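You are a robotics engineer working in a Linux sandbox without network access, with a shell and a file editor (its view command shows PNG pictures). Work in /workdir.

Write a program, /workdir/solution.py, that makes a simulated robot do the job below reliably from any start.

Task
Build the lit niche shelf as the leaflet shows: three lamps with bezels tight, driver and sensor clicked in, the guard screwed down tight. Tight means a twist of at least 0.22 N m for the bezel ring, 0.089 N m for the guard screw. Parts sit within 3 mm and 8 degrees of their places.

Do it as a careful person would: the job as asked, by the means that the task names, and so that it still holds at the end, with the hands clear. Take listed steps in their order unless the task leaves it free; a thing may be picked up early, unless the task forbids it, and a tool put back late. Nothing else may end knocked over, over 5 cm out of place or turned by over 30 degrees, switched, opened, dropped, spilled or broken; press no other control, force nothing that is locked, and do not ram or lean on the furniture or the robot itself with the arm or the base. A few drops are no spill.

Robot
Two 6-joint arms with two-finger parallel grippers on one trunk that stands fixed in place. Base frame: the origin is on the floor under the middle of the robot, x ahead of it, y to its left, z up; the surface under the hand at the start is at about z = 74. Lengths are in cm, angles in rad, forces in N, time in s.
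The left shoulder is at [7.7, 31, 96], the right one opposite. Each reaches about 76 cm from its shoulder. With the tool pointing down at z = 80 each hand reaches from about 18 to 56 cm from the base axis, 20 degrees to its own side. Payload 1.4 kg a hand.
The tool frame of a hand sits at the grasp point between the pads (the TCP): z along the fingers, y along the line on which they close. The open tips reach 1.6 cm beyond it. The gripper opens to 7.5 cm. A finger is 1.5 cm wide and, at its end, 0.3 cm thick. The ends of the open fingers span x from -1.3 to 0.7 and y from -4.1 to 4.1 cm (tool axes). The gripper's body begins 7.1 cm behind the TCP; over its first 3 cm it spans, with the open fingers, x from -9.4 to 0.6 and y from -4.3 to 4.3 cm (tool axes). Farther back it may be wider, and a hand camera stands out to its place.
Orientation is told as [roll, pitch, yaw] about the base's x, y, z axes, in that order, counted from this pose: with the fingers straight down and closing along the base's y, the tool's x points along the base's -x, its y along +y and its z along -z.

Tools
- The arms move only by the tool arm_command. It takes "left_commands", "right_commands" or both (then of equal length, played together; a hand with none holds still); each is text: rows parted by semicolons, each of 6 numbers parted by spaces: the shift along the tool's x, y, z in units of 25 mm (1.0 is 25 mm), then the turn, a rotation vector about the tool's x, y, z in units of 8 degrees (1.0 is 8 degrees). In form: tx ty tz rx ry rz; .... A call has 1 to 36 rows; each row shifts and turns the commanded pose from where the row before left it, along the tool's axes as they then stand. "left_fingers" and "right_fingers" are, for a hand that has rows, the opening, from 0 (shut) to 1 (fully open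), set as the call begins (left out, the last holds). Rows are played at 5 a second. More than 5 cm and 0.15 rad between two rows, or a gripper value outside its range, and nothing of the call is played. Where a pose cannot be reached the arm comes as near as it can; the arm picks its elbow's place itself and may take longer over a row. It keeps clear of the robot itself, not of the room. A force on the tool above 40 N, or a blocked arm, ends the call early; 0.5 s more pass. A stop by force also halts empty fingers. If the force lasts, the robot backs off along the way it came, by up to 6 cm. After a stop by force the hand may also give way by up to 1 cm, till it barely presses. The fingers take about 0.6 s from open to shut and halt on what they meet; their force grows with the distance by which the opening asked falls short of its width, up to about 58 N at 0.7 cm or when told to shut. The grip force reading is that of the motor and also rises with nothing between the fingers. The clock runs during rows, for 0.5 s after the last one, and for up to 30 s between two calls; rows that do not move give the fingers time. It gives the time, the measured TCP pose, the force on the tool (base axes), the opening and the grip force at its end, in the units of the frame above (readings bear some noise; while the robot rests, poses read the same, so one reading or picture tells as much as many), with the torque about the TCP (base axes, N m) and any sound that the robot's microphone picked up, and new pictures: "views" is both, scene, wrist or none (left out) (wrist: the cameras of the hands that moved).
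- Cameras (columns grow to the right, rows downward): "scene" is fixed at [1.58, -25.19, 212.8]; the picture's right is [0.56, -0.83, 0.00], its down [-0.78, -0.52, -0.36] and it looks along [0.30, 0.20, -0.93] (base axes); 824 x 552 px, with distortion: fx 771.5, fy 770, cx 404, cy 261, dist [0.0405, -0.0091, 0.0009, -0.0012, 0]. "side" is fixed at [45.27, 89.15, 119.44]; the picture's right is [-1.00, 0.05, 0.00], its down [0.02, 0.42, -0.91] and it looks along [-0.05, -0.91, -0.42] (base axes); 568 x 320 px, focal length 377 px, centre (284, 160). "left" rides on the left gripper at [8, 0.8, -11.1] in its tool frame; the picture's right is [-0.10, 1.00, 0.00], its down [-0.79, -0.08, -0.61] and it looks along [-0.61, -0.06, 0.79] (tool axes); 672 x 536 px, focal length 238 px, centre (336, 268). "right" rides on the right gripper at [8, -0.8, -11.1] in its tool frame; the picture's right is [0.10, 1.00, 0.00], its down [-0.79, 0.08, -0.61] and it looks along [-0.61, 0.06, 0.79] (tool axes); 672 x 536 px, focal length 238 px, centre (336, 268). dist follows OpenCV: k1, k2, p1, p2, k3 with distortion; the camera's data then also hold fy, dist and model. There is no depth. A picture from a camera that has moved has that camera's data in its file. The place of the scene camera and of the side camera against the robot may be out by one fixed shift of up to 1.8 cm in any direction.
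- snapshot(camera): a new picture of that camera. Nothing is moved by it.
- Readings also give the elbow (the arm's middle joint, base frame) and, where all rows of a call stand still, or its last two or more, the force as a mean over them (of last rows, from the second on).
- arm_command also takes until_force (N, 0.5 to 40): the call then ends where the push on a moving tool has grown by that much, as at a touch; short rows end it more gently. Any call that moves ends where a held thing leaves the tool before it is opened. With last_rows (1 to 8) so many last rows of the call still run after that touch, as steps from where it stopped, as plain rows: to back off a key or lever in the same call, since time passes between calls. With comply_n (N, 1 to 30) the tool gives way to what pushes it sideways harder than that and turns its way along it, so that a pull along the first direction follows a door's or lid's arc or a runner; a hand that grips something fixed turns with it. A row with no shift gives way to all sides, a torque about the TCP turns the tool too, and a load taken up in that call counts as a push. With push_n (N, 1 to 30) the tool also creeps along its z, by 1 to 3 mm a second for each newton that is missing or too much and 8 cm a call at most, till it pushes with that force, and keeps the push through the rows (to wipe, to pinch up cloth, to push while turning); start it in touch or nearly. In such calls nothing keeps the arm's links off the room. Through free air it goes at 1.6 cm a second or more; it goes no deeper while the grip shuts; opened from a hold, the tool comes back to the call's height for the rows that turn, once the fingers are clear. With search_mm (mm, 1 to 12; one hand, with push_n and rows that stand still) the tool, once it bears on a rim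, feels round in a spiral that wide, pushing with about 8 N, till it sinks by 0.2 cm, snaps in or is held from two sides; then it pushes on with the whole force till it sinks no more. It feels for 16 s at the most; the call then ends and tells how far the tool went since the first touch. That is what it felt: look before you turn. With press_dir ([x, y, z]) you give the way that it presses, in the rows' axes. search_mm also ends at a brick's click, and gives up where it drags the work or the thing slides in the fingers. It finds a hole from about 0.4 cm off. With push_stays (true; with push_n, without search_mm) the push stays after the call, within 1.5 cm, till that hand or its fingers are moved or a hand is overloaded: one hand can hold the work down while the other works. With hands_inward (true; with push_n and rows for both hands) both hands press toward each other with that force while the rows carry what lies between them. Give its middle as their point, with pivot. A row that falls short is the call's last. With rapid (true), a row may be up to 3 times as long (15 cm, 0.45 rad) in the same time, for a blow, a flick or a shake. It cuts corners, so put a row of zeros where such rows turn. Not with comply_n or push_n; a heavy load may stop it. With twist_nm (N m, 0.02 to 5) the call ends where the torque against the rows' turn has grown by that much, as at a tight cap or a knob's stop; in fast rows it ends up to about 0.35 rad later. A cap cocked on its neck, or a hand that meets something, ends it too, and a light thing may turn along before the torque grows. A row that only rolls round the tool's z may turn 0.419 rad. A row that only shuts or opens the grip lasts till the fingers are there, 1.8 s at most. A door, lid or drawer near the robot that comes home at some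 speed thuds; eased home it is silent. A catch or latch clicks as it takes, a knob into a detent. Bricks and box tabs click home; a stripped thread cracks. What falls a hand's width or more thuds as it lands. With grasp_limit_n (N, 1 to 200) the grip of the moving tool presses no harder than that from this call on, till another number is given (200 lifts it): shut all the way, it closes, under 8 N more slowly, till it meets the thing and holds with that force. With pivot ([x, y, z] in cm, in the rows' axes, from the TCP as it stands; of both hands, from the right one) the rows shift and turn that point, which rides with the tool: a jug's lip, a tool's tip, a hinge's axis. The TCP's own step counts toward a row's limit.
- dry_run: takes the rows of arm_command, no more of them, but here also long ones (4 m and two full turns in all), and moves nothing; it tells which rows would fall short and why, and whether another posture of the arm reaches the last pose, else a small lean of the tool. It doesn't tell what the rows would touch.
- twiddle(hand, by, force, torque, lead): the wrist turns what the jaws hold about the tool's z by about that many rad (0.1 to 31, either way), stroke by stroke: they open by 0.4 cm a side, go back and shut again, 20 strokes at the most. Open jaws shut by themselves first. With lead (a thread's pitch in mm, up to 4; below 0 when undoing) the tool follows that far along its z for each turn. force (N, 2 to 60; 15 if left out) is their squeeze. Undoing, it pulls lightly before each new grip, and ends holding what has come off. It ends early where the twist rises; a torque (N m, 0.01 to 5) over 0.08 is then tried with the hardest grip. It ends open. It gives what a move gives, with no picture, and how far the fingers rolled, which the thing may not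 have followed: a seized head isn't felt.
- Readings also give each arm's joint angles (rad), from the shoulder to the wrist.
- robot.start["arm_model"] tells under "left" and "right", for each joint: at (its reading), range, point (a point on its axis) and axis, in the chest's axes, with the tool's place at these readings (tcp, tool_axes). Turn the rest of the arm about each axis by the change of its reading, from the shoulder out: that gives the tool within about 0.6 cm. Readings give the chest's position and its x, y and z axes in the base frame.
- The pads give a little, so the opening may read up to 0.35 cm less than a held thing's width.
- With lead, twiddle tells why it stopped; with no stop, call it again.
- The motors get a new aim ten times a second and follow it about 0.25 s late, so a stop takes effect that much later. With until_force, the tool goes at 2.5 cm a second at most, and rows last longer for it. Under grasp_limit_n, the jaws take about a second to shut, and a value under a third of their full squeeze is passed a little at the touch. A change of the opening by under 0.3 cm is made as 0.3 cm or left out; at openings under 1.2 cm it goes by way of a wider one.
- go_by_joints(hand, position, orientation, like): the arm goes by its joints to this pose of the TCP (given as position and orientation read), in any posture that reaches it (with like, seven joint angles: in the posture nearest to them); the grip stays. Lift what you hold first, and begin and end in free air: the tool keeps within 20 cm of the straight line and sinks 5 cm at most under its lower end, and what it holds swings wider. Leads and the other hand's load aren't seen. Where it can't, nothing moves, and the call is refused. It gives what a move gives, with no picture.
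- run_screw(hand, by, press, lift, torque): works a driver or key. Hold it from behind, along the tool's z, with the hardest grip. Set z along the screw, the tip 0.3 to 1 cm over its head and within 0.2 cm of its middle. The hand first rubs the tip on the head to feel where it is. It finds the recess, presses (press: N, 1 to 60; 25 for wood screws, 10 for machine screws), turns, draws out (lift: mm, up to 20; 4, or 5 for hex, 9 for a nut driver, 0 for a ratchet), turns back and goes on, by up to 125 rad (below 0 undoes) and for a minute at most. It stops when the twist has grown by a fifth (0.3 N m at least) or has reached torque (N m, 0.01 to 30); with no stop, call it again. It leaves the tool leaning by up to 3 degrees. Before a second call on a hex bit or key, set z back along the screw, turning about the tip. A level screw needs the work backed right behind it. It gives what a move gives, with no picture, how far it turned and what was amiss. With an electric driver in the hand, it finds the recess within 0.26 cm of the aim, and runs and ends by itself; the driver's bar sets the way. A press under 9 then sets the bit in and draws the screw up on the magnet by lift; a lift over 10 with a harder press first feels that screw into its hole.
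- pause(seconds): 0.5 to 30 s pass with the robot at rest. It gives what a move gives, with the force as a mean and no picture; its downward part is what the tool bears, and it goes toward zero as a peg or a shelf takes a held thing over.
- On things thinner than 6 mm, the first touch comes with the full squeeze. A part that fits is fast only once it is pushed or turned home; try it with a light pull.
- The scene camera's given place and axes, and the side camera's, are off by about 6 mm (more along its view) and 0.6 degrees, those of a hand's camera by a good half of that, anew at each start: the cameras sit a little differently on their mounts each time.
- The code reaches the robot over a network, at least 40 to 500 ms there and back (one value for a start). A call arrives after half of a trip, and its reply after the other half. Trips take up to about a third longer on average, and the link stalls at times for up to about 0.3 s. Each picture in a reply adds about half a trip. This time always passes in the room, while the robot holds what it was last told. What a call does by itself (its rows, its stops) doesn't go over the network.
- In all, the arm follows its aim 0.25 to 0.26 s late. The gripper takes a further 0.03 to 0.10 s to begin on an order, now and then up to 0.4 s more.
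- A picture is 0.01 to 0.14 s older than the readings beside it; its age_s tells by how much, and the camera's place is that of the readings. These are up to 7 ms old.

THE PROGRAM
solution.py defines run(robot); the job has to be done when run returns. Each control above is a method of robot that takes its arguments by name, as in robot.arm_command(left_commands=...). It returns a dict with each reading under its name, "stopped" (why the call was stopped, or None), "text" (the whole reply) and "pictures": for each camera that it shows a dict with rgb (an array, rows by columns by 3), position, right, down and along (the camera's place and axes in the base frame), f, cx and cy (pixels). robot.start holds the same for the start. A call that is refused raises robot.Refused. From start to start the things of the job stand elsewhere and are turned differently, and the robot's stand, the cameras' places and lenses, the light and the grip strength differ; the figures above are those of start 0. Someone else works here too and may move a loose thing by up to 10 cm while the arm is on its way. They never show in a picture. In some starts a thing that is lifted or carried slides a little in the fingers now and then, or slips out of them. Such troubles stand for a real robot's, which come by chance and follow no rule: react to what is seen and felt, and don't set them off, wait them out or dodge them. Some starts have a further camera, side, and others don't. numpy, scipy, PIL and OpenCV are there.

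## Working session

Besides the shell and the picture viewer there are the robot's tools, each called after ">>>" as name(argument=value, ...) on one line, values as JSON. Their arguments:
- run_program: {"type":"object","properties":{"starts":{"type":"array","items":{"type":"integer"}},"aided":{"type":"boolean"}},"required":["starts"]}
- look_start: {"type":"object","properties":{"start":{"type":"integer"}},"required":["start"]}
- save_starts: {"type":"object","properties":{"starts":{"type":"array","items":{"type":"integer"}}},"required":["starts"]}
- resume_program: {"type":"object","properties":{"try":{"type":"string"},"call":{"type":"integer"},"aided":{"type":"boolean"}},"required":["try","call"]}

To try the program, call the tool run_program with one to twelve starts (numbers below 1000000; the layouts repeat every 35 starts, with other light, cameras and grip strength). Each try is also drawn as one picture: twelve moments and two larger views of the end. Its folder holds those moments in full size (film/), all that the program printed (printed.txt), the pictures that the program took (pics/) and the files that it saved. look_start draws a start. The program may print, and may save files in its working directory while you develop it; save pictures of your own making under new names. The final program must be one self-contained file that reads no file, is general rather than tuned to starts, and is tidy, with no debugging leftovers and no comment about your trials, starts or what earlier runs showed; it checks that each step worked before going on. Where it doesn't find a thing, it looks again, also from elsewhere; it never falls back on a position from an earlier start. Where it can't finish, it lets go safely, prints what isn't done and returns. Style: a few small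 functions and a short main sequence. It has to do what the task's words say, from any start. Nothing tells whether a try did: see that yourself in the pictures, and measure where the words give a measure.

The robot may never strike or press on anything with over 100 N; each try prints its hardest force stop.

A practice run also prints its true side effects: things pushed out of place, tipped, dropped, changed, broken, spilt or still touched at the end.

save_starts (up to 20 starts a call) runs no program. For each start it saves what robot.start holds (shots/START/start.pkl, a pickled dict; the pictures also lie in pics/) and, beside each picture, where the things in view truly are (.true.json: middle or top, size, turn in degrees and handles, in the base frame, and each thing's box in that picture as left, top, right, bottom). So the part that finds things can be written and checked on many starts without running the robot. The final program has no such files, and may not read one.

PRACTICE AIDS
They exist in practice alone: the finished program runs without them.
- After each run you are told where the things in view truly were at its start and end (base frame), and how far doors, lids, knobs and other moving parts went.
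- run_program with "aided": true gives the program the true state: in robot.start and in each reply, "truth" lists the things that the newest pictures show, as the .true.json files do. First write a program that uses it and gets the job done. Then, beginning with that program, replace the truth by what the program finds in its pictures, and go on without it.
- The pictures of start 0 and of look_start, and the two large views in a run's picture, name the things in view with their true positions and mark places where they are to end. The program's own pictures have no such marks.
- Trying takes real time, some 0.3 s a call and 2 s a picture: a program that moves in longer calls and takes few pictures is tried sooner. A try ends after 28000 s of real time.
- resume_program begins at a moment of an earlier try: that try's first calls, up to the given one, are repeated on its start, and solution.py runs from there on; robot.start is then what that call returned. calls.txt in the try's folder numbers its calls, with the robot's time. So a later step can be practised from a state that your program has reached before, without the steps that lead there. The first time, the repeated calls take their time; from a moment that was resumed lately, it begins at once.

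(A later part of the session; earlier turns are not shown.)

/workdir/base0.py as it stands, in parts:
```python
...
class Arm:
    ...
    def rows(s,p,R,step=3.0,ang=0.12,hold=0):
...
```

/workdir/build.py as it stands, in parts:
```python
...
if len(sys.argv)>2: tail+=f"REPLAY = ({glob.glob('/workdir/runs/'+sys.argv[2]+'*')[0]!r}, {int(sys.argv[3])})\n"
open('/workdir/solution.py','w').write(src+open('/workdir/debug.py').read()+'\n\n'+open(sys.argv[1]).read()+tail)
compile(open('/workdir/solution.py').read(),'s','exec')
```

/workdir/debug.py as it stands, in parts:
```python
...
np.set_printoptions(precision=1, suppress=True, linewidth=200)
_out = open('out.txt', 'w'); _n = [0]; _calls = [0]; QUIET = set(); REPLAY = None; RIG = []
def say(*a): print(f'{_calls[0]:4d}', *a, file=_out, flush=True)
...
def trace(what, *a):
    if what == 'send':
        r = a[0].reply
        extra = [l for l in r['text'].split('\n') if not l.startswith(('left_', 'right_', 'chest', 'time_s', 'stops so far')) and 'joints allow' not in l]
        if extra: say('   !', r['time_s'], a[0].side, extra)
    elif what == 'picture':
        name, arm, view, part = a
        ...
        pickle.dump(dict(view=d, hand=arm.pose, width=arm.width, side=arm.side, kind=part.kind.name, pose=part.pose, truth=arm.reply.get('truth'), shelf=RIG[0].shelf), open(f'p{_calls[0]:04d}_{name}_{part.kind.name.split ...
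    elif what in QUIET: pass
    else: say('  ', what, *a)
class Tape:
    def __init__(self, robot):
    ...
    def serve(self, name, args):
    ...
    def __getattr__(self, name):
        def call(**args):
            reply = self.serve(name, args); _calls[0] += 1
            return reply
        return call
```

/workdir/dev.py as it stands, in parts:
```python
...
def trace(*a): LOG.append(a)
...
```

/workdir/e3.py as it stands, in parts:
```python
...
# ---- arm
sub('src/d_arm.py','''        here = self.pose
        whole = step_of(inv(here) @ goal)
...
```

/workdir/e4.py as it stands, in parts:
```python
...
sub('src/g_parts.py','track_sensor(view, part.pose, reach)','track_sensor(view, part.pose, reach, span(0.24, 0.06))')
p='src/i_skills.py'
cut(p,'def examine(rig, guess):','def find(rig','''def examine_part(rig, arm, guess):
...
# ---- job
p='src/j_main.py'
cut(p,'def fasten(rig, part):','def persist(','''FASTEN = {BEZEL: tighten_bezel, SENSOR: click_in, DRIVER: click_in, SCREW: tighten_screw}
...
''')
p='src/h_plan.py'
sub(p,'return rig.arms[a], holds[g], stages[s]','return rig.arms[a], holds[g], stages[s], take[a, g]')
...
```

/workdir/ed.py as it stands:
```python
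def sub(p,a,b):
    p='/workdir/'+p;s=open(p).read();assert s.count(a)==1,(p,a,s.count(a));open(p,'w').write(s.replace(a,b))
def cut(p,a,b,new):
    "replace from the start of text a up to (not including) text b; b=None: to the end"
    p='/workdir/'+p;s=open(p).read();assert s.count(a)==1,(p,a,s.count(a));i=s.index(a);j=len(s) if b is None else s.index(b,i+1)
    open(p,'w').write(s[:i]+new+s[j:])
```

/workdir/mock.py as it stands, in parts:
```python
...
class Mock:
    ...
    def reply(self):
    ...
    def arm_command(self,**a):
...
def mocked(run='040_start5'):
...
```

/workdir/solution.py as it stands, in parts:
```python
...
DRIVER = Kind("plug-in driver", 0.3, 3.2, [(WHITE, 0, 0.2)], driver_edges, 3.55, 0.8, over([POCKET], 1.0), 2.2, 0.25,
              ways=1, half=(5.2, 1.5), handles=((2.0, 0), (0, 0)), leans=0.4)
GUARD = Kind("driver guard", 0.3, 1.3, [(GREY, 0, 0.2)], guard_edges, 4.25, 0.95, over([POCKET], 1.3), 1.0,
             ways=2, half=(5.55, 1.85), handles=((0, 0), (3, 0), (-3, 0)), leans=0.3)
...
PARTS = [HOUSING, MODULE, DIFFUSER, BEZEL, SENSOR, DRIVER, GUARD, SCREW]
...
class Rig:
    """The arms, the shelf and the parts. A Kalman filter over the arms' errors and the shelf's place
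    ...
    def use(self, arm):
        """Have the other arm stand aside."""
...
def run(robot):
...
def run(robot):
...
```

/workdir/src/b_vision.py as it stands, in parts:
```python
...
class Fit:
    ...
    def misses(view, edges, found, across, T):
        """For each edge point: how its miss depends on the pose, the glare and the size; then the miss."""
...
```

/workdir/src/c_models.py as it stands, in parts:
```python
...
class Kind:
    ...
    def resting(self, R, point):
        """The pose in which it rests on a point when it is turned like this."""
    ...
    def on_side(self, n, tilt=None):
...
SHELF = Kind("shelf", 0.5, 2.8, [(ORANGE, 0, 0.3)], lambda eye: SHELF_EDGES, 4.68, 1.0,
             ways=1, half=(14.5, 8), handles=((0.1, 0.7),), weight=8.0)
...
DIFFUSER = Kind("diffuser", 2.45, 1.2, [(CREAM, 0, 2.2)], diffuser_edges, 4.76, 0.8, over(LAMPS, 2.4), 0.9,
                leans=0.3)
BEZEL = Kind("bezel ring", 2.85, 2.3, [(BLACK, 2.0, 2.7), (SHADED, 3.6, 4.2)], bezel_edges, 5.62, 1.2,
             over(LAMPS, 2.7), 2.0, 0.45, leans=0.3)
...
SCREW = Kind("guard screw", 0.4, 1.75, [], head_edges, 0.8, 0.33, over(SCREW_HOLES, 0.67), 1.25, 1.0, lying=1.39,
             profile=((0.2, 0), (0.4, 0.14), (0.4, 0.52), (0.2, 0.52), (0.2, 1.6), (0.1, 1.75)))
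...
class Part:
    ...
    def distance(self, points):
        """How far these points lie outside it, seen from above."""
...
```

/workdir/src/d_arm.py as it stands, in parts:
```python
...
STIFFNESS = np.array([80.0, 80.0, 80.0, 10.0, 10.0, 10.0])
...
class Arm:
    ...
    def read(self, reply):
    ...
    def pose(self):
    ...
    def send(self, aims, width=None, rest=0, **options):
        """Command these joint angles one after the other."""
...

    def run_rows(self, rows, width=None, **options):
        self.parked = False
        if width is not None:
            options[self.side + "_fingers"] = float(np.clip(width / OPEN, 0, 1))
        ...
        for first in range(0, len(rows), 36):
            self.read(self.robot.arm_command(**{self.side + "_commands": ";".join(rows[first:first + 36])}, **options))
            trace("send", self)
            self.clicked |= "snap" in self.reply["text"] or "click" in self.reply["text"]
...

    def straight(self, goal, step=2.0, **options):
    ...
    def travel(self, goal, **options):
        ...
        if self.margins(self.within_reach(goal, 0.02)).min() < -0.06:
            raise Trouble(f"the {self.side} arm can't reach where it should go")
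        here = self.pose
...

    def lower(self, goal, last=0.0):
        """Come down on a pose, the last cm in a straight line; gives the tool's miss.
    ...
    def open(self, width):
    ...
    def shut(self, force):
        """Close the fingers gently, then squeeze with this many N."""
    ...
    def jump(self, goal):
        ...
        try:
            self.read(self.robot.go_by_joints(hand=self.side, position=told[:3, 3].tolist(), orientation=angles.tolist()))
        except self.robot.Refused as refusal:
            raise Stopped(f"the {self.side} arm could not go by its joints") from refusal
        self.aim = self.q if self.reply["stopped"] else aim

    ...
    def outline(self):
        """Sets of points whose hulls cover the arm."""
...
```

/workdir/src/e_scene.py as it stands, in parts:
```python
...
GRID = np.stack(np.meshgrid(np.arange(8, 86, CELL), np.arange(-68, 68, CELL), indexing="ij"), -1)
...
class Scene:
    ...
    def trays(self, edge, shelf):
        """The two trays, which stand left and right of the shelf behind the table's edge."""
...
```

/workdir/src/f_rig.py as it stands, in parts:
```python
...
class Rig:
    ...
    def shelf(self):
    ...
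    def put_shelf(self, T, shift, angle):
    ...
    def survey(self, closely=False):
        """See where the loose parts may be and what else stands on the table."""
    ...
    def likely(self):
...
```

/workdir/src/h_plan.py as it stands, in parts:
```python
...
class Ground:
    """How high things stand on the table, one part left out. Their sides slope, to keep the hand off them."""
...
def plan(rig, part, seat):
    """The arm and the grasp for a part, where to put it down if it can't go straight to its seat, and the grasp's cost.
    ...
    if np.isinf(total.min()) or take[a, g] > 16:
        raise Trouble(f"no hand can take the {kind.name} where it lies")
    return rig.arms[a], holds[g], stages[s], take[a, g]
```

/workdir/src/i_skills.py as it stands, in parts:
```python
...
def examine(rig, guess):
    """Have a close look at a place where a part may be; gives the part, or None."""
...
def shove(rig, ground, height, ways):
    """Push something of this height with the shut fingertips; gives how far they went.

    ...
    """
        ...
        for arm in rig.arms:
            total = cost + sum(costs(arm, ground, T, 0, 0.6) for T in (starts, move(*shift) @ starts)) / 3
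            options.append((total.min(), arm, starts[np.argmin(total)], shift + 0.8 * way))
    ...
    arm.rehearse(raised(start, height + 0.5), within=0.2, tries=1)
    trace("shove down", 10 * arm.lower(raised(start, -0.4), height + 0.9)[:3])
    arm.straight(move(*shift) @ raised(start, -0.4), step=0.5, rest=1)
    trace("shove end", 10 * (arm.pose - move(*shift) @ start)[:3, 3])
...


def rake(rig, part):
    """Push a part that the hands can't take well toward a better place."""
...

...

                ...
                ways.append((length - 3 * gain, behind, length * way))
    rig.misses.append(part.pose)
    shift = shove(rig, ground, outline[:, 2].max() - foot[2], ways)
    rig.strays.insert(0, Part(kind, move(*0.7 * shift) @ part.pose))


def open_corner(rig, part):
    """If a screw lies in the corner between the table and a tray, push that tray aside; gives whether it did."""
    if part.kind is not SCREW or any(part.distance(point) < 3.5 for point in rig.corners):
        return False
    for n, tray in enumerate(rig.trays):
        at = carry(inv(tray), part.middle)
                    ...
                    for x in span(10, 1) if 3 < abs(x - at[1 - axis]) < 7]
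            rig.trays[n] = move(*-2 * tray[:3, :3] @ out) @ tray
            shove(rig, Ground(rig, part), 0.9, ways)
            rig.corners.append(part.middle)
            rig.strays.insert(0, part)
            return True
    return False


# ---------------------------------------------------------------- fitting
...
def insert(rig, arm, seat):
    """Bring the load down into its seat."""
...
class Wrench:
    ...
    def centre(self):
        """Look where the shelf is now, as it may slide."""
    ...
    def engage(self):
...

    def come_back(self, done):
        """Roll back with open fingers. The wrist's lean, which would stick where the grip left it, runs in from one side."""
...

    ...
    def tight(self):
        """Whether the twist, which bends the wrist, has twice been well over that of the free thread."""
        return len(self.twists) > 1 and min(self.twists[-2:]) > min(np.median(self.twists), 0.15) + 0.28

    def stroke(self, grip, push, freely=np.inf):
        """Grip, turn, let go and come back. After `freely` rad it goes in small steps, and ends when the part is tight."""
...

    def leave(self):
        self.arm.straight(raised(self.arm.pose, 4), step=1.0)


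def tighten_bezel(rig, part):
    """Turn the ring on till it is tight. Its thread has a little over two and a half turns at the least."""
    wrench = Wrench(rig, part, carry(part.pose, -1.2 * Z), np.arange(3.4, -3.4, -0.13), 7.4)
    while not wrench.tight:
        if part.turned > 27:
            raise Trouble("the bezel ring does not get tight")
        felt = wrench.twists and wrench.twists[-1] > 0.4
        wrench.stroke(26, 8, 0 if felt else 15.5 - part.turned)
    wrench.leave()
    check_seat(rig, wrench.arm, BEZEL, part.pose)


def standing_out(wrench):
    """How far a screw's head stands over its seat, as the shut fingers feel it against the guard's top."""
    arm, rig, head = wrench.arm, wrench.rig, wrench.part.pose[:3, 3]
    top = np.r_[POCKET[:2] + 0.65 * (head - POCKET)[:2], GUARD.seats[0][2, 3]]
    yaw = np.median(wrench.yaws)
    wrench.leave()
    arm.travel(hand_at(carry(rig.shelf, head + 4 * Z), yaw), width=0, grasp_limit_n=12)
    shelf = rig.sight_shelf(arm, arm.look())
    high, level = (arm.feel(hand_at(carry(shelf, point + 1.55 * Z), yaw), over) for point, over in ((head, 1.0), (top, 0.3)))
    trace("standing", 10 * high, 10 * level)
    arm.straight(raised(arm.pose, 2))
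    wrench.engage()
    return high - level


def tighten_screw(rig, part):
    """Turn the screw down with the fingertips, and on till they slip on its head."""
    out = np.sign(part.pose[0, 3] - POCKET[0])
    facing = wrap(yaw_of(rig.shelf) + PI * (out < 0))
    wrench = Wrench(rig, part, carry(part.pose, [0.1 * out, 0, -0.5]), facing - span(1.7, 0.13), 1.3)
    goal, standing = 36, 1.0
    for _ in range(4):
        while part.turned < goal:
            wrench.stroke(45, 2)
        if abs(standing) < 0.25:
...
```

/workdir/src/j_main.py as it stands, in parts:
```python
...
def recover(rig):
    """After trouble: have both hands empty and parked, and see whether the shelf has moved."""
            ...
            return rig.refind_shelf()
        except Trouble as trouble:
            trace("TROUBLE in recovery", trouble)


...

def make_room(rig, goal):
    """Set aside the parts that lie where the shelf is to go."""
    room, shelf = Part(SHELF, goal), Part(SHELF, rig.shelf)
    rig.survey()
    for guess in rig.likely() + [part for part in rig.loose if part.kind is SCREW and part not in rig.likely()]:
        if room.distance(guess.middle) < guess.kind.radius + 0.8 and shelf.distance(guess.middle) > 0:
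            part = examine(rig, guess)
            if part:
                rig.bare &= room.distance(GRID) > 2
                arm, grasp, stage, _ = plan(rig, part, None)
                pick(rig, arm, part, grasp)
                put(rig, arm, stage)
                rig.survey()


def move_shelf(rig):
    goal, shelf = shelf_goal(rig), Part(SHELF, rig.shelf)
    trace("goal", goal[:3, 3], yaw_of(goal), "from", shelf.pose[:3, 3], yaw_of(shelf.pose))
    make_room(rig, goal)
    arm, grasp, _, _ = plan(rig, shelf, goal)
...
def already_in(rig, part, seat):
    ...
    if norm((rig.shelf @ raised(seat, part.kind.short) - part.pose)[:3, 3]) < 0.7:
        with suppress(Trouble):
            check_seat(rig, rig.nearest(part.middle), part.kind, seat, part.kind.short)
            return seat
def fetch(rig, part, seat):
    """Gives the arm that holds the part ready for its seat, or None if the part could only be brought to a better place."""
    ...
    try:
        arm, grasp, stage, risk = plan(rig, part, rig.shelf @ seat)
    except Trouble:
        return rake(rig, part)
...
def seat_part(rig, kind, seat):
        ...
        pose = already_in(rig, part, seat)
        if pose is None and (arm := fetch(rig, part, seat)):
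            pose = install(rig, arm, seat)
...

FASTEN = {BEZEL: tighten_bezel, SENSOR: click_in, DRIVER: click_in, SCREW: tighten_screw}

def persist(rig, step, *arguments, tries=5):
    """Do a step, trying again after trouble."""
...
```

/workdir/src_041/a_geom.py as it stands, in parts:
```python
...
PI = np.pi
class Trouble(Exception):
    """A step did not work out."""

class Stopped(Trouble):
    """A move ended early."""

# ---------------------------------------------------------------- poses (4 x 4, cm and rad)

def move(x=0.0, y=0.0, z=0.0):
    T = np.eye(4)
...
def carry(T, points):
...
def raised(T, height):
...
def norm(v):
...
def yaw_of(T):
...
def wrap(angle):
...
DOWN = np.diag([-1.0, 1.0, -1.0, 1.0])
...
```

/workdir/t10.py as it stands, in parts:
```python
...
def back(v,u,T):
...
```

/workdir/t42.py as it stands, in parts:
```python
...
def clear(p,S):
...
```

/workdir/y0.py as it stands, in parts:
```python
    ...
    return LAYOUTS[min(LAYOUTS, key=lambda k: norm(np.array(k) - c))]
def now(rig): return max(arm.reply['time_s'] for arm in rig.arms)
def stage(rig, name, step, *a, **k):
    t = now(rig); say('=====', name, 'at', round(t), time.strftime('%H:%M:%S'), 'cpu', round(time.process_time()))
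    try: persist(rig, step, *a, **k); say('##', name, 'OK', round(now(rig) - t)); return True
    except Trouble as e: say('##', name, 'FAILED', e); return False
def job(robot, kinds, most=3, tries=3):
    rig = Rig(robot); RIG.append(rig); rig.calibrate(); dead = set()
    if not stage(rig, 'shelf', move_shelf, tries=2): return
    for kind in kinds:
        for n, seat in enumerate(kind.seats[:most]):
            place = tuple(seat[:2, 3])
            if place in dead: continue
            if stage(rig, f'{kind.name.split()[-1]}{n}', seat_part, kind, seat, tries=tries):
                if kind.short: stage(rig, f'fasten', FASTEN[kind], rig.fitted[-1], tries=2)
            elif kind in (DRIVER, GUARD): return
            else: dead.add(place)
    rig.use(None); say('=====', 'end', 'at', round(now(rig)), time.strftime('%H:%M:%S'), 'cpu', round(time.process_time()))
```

```bash
cd /workdir && cat > e5.py <<'E'
from ed import *
p='src/i_skills.py'
cut(p,'    def come_back(self, done):','def tighten_bezel','''    def leave(self):
        self.arm.straight(raised(self.arm.pose, 4), step=1.0)

    def come_back(self, done):
        """Roll back with open fingers. The wrist's lean, which would stick where the grip left it, runs in from one side."""
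        arm = self.arm
        for _ in range(3):
            aims = self.aims(np.r_[self.yaws[done:0:-1], self.yaws[0] - [0.06, 0.02, 0, 0]])
            aims[:, 4] -= np.linspace(0.035, 0, len(aims))
            arm.send(aims)
            miss, done = arm.pose[:2, 3] - self.point[:2], 3
            arm.bias[:2] = np.clip(arm.bias[:2] - 0.5 * miss, -0.4, 0.4)
            trace("    back", miss * 10)
            if norm(miss) < 0.25:
                return
        raise Stopped("the fingers do not come back round the part")

    @property
    def tight(self):
        """Whether the twist, which bends the wrist, has twice been well over that of the free thread."""
        return len(self.twists) > 1 and min(self.twists[-2:]) > min(np.median(self.twists), 0.15) + 0.28

    def turn(self, push, freely):
        """Turn with shut fingers; after `freely` rad in small steps, till the part is tight."""
        arm, fast = self.arm, self.yaws[self.yaws[0] - self.yaws <= max(freely, 0)]
        for yaws in [fast, *np.arange(fast[-1] - 0.065, self.yaws[-1] - 0.01, -0.065)[:, None]]:
            arm.send(self.aims(yaws, push))
            self.twists.append(STIFFNESS[5] * (arm.q - arm.aim)[5] * arm.sign)
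            if self.tight:
                break
        trace("     end", round(self.yaws[0] - yaws[-1], 1), arm.width, arm.squeeze, (arm.pose[:3, 3] - self.point) * 10, "twists", np.round(100 * np.array(self.twists[-14 if len(fast) < len(self.yaws) else -1:])).astype(int))

    def stroke(self, grip, push, freely=np.inf):
        """Grip, turn, let go and come back."""
        arm, kind = self.arm, self.part.kind
        arm.shut(grip)
        trace("stroke", round(self.part.turned, 1), arm.width, arm.squeeze, (arm.pose[:3, 3] - self.point) * 10)
        if abs(arm.width - kind.width) > 0.25:
            raise Trouble(f"the fingers did not get the {kind.name}")
        with suppress(Stopped):
            self.turn(push, freely)
        yaw, smooth = yaw_of(arm.pose @ DOWN), not arm.reply["stopped"] and norm(arm.pose[:2, 3] - self.point[:2]) < 0.6
        done = int(np.argmin(abs(wrap(self.yaws - yaw))))
        self.part.turned, self.strokes = self.part.turned + self.yaws[0] - self.yaws[done], self.strokes + 1
        if self.strokes > 60:
            raise Trouble(f"the {kind.name} does not turn")
        with suppress(Stopped):
            arm.send(self.aims([yaw, yaw]), width=self.width)
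            if self.tight:
                return
            if smooth and self.strokes % 2 == 0:
                self.centre()
            if smooth:
                return self.come_back(done)
        self.leave()
        self.centre()
        self.engage()


''')
sub(p,'''    def stroke(self, grip''','''    def stroke(self, grip''')
sub(p,'''        return len(self.twists) > 1 and min''','''        return self.part.kind is BEZEL and len(self.twists) > 1 and min''')
E
python3 e5.py && cat > t62.py <<'E'
from mock import *
import time
rig,m=mocked('041_start15')
print([T[:2,3] for T in rig.trays]);rig.put_shelf(move(36,0,0)@turn(PI/2*Z),1,1)
np.set_printoptions(precision=1)
def show(*names): 
    for l in LOG:
        if l[0] in names: print(*l)
    LOG.clear()
for kind,p in ((DIFFUSER,[80.1,27.8,74]),(DIFFUSER,[78,35,74]),(DIFFUSER,[75,30,74]),(DIFFUSER,[73,30,74]),(DIFFUSER,[71.5,30,74]),(SCREW,[78,-25,74]),(SCREW,[76,-40,74]),(SCREW,[74,-30,74]),(SCREW,[71,-30,74])):
    part=Part(kind,kind.resting(kind.on_side(5)[1] if kind.lying else move(),np.array(p,float)));t=time.time()
    print('--',kind.name,p)
    try: plan(rig,part,rig.shelf@kind.seats[0])
    except Trouble as e: pass
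    try: rake(rig,part)
    except Trouble as e: print(e)
    show('plan','shove');print(round(time.time()-t,1))
for p in ([0,-13.25],[15.05,3],[-5,13.25]):
    part=Part(SCREW,SCREW.resting(SCREW.on_side(4)[0],carry(rig.trays[1],[*p,-.9])));print(open_corner(rig,part));show('shove')
m.thing=.8;t=m.t;tighten_screw(rig,Part(SCREW,SCREW.seats[0]));print(m.t-t);show('standing')
m.thing=5.6
try: tighten_bezel(rig,Part(BEZEL,BEZEL.seats[0]))
except Trouble as e: print(e,m.t-t)
E
python3 t62.py
```

```text
[array([45.688, 32.806]), array([ 45.688, -30.694])]
-- diffuser [80.1, 27.8, 74]
no hand reaches far enough
plan diffuser [80.1 27.8 75.2] tilt 0.0 left direct inf best inf take inf hand tilt 36.0 None
1.1
-- diffuser [78, 35, 74]
plan diffuser [78.  35.  75.2] tilt 0.0 left direct inf best inf take inf hand tilt 36.0 None
shove left [78.4 39.2 75.1] [-1.8 -4.4  0. ] -1.1 tilt 61.0 lean 49.0
1.3
-- diffuser [75, 30, 74]
plan diffuser [75.  30.  75.2] tilt 0.0 left direct 15.9 best 12.9 take 4.7 hand tilt 48.0 (array([52.5, 23.8, 76.1]), np.float64(0.0))
shove left [76.2 26.3 75.3] [-4.1  5.4  0. ] -10.2 tilt 54.0 lean -45.0
1.3
-- diffuser [73, 30, 74]
plan diffuser [73.  30.  75.2] tilt 0.0 left direct 14.2 best 11.2 take 3.0 hand tilt 48.0 (array([43.5, 51.5, 75.2]), np.float64(0.0))
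shove left [75.2 27.3 75.4] [-5.4  4.1  0. ] -21.1 tilt 46.0 lean -38.0
1.4
-- diffuser [71.5, 30, 74]
plan diffuser [71.5 30.  75.2] tilt 0.0 left direct 14.2 best 11.2 take 3.0 hand tilt 48.0 (array([52.5, 23.8, 76.1]), np.float64(0.0))
shove left [73.7 27.3 75.4] [-5.4  4.1  0. ] -27.4 tilt 46.0 lean -38.0
1.4
-- guard screw [78, -25, 74]
plan guard screw [ 78.3 -24.2  74.5] tilt 80.0 right direct inf best 59.1 take 26.5 hand tilt 46.0 (array([ 47.5, -35.8,  75.4]), np.float64(80.0))
shove right [ 79.2 -26.9  75.1] [-4.4  1.8  0. ] -2.2 tilt 54.0 lean -54.0
1.5
-- guard screw [76, -40, 74]
plan guard screw [ 76.3 -39.2  74.5] tilt 80.0 right direct inf best 50.2 take 21.4 hand tilt 44.0 (array([ 47.5, -35.8,  75.4]), np.float64(80.0))
shove right [ 77.5 -41.2  75.1] [-3.8  2.9  0. ] -5.3 tilt 61.0 lean 49.0
1.5
-- guard screw [74, -30, 74]
plan guard screw [ 74.3 -29.2  74.5] tilt 80.0 right direct inf best 17.6 take 6.3 hand tilt 48.0 (array([ 39.8, -34.8,  75.4]), np.float64(80.0))
shove right [ 75.4 -29.9  75.4] [-4.8  0.6  0. ] -11.6 tilt 46.0 lean -38.0
1.7
-- guard screw [71, -30, 74]
plan guard screw [ 71.3 -29.2  74.5] tilt 80.0 right direct inf best 15.9 take 5.4 hand tilt 42.0 (array([47.8, 14.7, 74.5]), np.float64(80.0))
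shove right [ 72.4 -30.6  75.4] [-4.8  0.6  0. ] -6.5 tilt 46.0 lean 0.0
1.5
True
shove right [ 49.2 -46.   75.6] [0.  4.3 0. ] 1.7 tilt 34.0 lean 0.0
True
shove right [ 61.7 -31.1  75.5] [-4.3  0.   0. ] 2.5 tilt 46.0 lean 0.0Traceback (most recent call last):
  File "/workdir/t62.py", line 19, in <module>
    part=Part(SCREW,SCREW.resting(SCREW.on_side(4)[0],carry(rig.trays[1],[*p,-.9])));print(open_corner(rig,part));show('shove')
                                                                                           ~~~~~~~~~~~^^^^^^^^^^
  File "/workdir/src/i_skills.py", line 222, in open_corner
    shove(rig, Ground(rig, part), 0.9, ways)
    ~~~~~^^^^^^^^^^^^^^^^^^^^^^^^^^^^^^^^^^^
  File "/workdir/src/i_skills.py", line 176, in shove
    raise Trouble("no hand reaches far enough")
dev.Trouble: no hand reaches far enough
```

```bash
cd /workdir && for s in 22 24 17; do echo "== $s"; grep -h "examine diffuser\|examine driver guard\|shove" runs/041_start$s/out.txt | grep -A3 "shove [lr]" | grep -v "^--" | sed 's/  */ /g; s/examine //; s/tilt.*//' | cut -c1-70 | head -32 | paste - - - - | cut -c1-230; done
```

```text
== 22
 263 shove left [79.9 27.5 75.1] [-6. 0. 0.] 80.4 54.0	 266 shove down [2.3 0.9 7.6]	 267 shove end [ 5.9 3. -0.8]	 273 diffuser left [75.1 27.5 74.5] 0.95 [ 0.2 0.2 -0. ] 
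 273 shove left [74.3 28.5 75. ] [-4.6 3.9 0. ] 59.1 46.0	 276 shove down [ 4.6 -0.3 10.5]	 277 shove end [ 0.9 -2.5 -8.7]	 283 diffuser left [71.5 30.8 74.4] 0.97 [ 3.7 -3.1 0. ] 
 283 shove left [74.4 28.4 75.1] [-4.6 3.9 0. ] 59.3 46.0	 286 shove down [ 4.9 1.5 10.4]	 287 shove end [ 1.9 -3.8 -8.9]	 293 diffuser left [71.6 30.7 74.4] 0.98 [ 3.8 -3. -0.1] 
 293 shove left [74.5 28.5 75. ] [-4.6 3.9 0. ] 59.9 46.0	 296 shove down [ 4.4 0.7 11.4]	 297 shove end [ 0.4 -4. -8.2]	 303 diffuser left [71.7 30.8 74.4] 0.98 [ 3.5 -3.1 0.1] 
 303 shove left [74.3 28.5 75. ] [-4.6 3.9 0. ] 59.0 46.0	 306 shove down [ 3.8 -1. 10.9]	 307 shove end [ 1.6 -6.7 -9.5]	 313 diffuser left [71.5 30.8 74.4] 0.97 [ 3.8 -3. -0.1] 
 313 shove left [74.4 28.5 75. ] [-4.6 3.9 0. ] 59.7 46.0	 316 shove down [ 4.9 0.1 10.7]	 317 shove end [ 2. -3.4 -8.4]	 323 diffuser left [71.7 30.8 74.4] 1.0 [ 3.7 -3.2 0. ] 
 323 shove left [74.4 28.4 75. ] [-4.6 3.9 0. ] 59.7 46.0	 326 shove down [ 6.5 -0.2 10.9]	 327 shove end [ 2.6 -5.1 -8.7]	 333 diffuser left [71.7 30.7 74.4] 0.98 [ 3.7 -3.1 0. ] 
 333 shove left [74.4 28.4 75. ] [-4.6 3.9 0. ] 59.7 46.0	 336 shove down [ 5.7 1.1 10.9]	 337 shove end [ 1.7 -4.3 -8.7]	 347 diffuser left [71.7 30.7 74.4] 1.0 [ 3.7 -3.1 0. ] 
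== 24
== 17
```

```bash
cd /workdir && cat > e6.py <<'E'
from ed import *
p='src/i_skills.py'
sub(p,'(starts, move(*shift) @ starts))','(starts, move(*shift + 0.5 * Z) @ starts))')
sub(p,'''arm.lower(raised(start, -0.4), height + 0.9)''','''arm.lower(raised(start, -0.6), height + 1.1)''')
sub(p,'''raised(start, -0.4), step=0.5''','''raised(start, -0.6), step=0.5''')
cut(p,'''    rig.misses.append(part.pose)
    shift = shove''','def open_corner','''    rig.misses.append(part.pose)
    top = outline[:, 2].max() - foot[2]
    try:
        shift = shove(rig, ground, top, ways)
    except Unreachable:  # with no finger behind it, it may yet come along with a finger on its top
        shift = shove(rig, ground, 0.2, [(cost, foot + top * Z + 0.8 * shift / norm(shift), shift) for cost, _, shift in ways])
    rig.strays.insert(0, Part(kind, move(*0.7 * shift) @ part.pose))


''')
sub(p,'raise Trouble("no hand reaches far enough")','raise Unreachable("no hand reaches far enough")')
sub(p,'''            rig.trays[n] = move(*-2 * tray[:3, :3] @ out) @ tray
            shove(rig, Ground(rig, part), 0.9, ways)
            rig.corners.append(part.middle)
            rig.strays.insert(0, part)
            return True
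''','''            rig.corners.append(part.middle)
            with suppress(Unreachable):
                rig.trays[n] = move(*0.5 * shove(rig, Ground(rig, part), 0.9, ways)) @ tray
                rig.strays.insert(0, part)
                return True
''')
sub('src/a_geom.py','''class Stopped(Trouble):''','''class Unreachable(Trouble):
    """No hand can get there."""


class Stopped(Trouble):''')
sub('src/h_plan.py','raise Trouble(f"no hand can take','raise Unreachable(f"no hand can take')
sub('src/d_arm.py','raise Trouble(f"the {self.side} arm can\'t reach','raise Unreachable(f"the {self.side} arm can\'t reach')
p='src/j_main.py'
sub(p,'''        arm, grasp, stage, risk = plan(rig, part, rig.shelf @ seat)
    except Trouble:''','''        arm, grasp, stage, risk = plan(rig, part, seat)
    except Unreachable:''')
sub(p,'''        with suppress(Trouble):
            return rake(rig, part)''','''        with suppress(Unreachable):
            return rake(rig, part)''')
sub(p,'(arm := fetch(rig, part, seat))','(arm := fetch(rig, part, rig.shelf @ seat))')
cut(p,'def make_room(','def move_shelf(','''def make_room(rig, goal):
    """Set aside the parts that lie where the shelf is to go."""
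    room, shelf = Part(SHELF, goal), Part(SHELF, rig.shelf)

    def in_the_way(part):
        return part and room.distance(part.middle) < max(part.kind.radius + 0.8, 3.2) and shelf.distance(part.middle) > 0

    for _ in range(10):
        rig.survey()
        guesses = rig.likely() + [part for part in rig.loose if part.kind is SCREW][2:]
        part = next(filter(in_the_way, (examine(rig, guess) for guess in filter(in_the_way, guesses))), None)
        if part is None:
            return
        rig.bare &= room.distance(GRID) > 3
        fetch(rig, part, None)
    raise Trouble("there is no room for the shelf")


''')
E
python3 e6.py && python3 t62.py 2>&1 | grep -v "^plan" | cut -c1-150 | head -50
```

```text
[array([45.688, 32.806]), array([ 45.688, -30.694])]
-- diffuser [80.1, 27.8, 74]
shove left [79.3 27.8 76.3] [-3.8  2.9  0. ] -5.3 tilt 61.0 lean -49.0
1.7
-- diffuser [78, 35, 74]
shove left [78.4 39.2 75.1] [-1.8 -4.4  0. ] -1.1 tilt 61.0 lean 49.0
1.5
-- diffuser [75, 30, 74]
shove left [76.2 26.3 75.3] [-4.1  5.4  0. ] -10.2 tilt 54.0 lean -45.0
1.4
-- diffuser [73, 30, 74]
shove left [75.2 27.3 75.4] [-5.4  4.1  0. ] -21.1 tilt 46.0 lean -38.0
1.3
-- diffuser [71.5, 30, 74]
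shove left [73.7 27.3 75.4] [-5.4  4.1  0. ] -27.4 tilt 46.0 lean -38.0
1.4
-- guard screw [78, -25, 74]
shove right [ 79.2 -26.9  75.1] [-4.4  1.8  0. ] -2.2 tilt 54.0 lean -54.0
1.5
-- guard screw [76, -40, 74]
shove right [ 77.5 -41.2  75.1] [-3.8  2.9  0. ] -5.3 tilt 61.0 lean 49.0
1.4
-- guard screw [74, -30, 74]
shove right [ 75.4 -29.9  75.4] [-4.8  0.6  0. ] -11.6 tilt 46.0 lean -38.0
1.6
-- guard screw [71, -30, 74]
shove right [ 72.4 -30.6  75.4] [-4.8  0.6  0. ] -6.5 tilt 46.0 lean 0.0
1.5
True
shove right [ 49.4 -45.8  75.6] [0.  4.3 0. ] 1.2 tilt 0.0 lean 0.0
True
shove right [ 61.8 -30.6  75.7] [-4.3  0.   0. ] 1.2 tilt 17.0 lean 8.0
False
292.399999999986
standing -4.999704920022481 -5.003937571520964
the bezel ring does not get tight 663.4000000000378
```

```bash
cd /workdir && cat > e7.py <<'E'
from ed import *
p='src/j_main.py'
cut(p,'FASTEN = {',None,'''def persist(rig, step, *arguments, tries=6):
    """Do a step, trying again after trouble."""
    for left in reversed(range(tries)):
        try:
            return step(rig, *arguments)
        except MISHAPS as trouble:
            trace("TROUBLE", trouble)
            recover(rig)
            if not left:
                raise
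''')
sub(p,'''        except Trouble as trouble:
            trace("TROUBLE in recovery"''','''        except MISHAPS as trouble:
            trace("TROUBLE in recovery"''')
sub('src/a_geom.py','''

# ---------------------------------------------------------------- poses''','''

MISHAPS = (Trouble, ValueError, IndexError, cv2.error)  # the last three come of pictures that show nothing useful


# ---------------------------------------------------------------- poses''')
sub('src/d_arm.py','''            self.read(self.robot.arm_command(**{self.side + "_commands": ";".join(rows[first:first + 36])}, **options))
''','''            self.call(self.robot.arm_command, **{self.side + "_commands": ";".join(rows[first:first + 36])}, **options)
''')
cut('src/d_arm.py','''        try:
            self.read(self.robot.go_by''','''        self.aim = self.q if''','''        self.call(self.robot.go_by_joints, hand=self.side, position=told[:3, 3].tolist(), orientation=angles.tolist())
''')
sub('src/d_arm.py','''    def run_rows(self''','''    def call(self, control, **arguments):
        try:
            self.read(control(**arguments))
        except self.robot.Refused as refusal:
            self.aim = self.q
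            raise Stopped(f"a move of the {self.side} arm was refused") from refusal

    def run_rows(self''')
sub('debug.py','''    elif what in QUIET: pass
''','''    elif what in QUIET: pass
    elif what.startswith('TROUBLE') and not isinstance(a[0], Trouble): say('   TROUBLE Error', traceback.format_exc())
''')
sub('debug.py','''            reply = self.serve(name, args); _calls[0] += 1
''','''            reply = self.serve(name, args); _calls[0] += 1
            if reply.get('time_s', 0) > LIMIT[0]: raise KeyError('time limit')
''')
sub('debug.py','RIG = []','RIG = []; LIMIT = [4200]')
s=open('y0.py').read();i=s.index('def now(');open('y0.py','w').write(s[:i]+'''def now(rig): return max(arm.reply['time_s'] for arm in rig.arms)
def stage(rig, name, step, *a, **k):
    t = now(rig); say('=====', name, 'at', round(t), time.strftime('%H:%M:%S'), 'cpu', round(time.process_time()))
    try: persist(rig, step, *a, **k); say('##', name, 'OK', round(now(rig) - t)); return True
    except MISHAPS as e: say('##', name, 'FAILED', e); return False
def job(robot, kinds, most=3, tries=4):
    rig = Rig(robot); RIG.append(rig); dead = set()
    persist(rig, Rig.calibrate)
    if not stage(rig, 'shelf', move_shelf, tries=3): return
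    for kind in kinds:
        for n, seat in enumerate(kind.seats[:most]):
            place = tuple(seat[:2, 3])
            if place in dead: continue
            if stage(rig, f'{kind.name.split()[-1]}{n}', seat_part, kind, seat, tries=tries):
                if kind.short and kind is not SCREW: stage(rig, 'fix', tighten_bezel if kind is BEZEL else click_in, rig.fitted[-1], tries=3)
            elif kind in (DRIVER, GUARD): return
            else: dead.add(place)
    for part in rig.fitted:
        if part.kind is SCREW: stage(rig, 'fix', tighten_screw, part, tries=3)
    rig.use(None); say('=====', 'end', 'at', round(now(rig)), time.strftime('%H:%M:%S'), 'cpu', round(time.process_time()))
''')
open('y5.py','w').write(open('y0.py').read()+'def run(robot): job(robot, PARTS)\n')
E
python3 e7.py && ./b.sh y5.py && python3 -m pyflakes solution.py 2>/dev/null | head; python3 t62.py 2>&1 | tail -3; df -h /workdir | tail -1; du -sh runs
```

```text
292.399999999986
standing -4.999704920022481 -5.003937571520964
the bezel ring does not get tight 663.4000000000378
/dev/vda        252G  8.8G   73G  11% /
7.1G	runs
```

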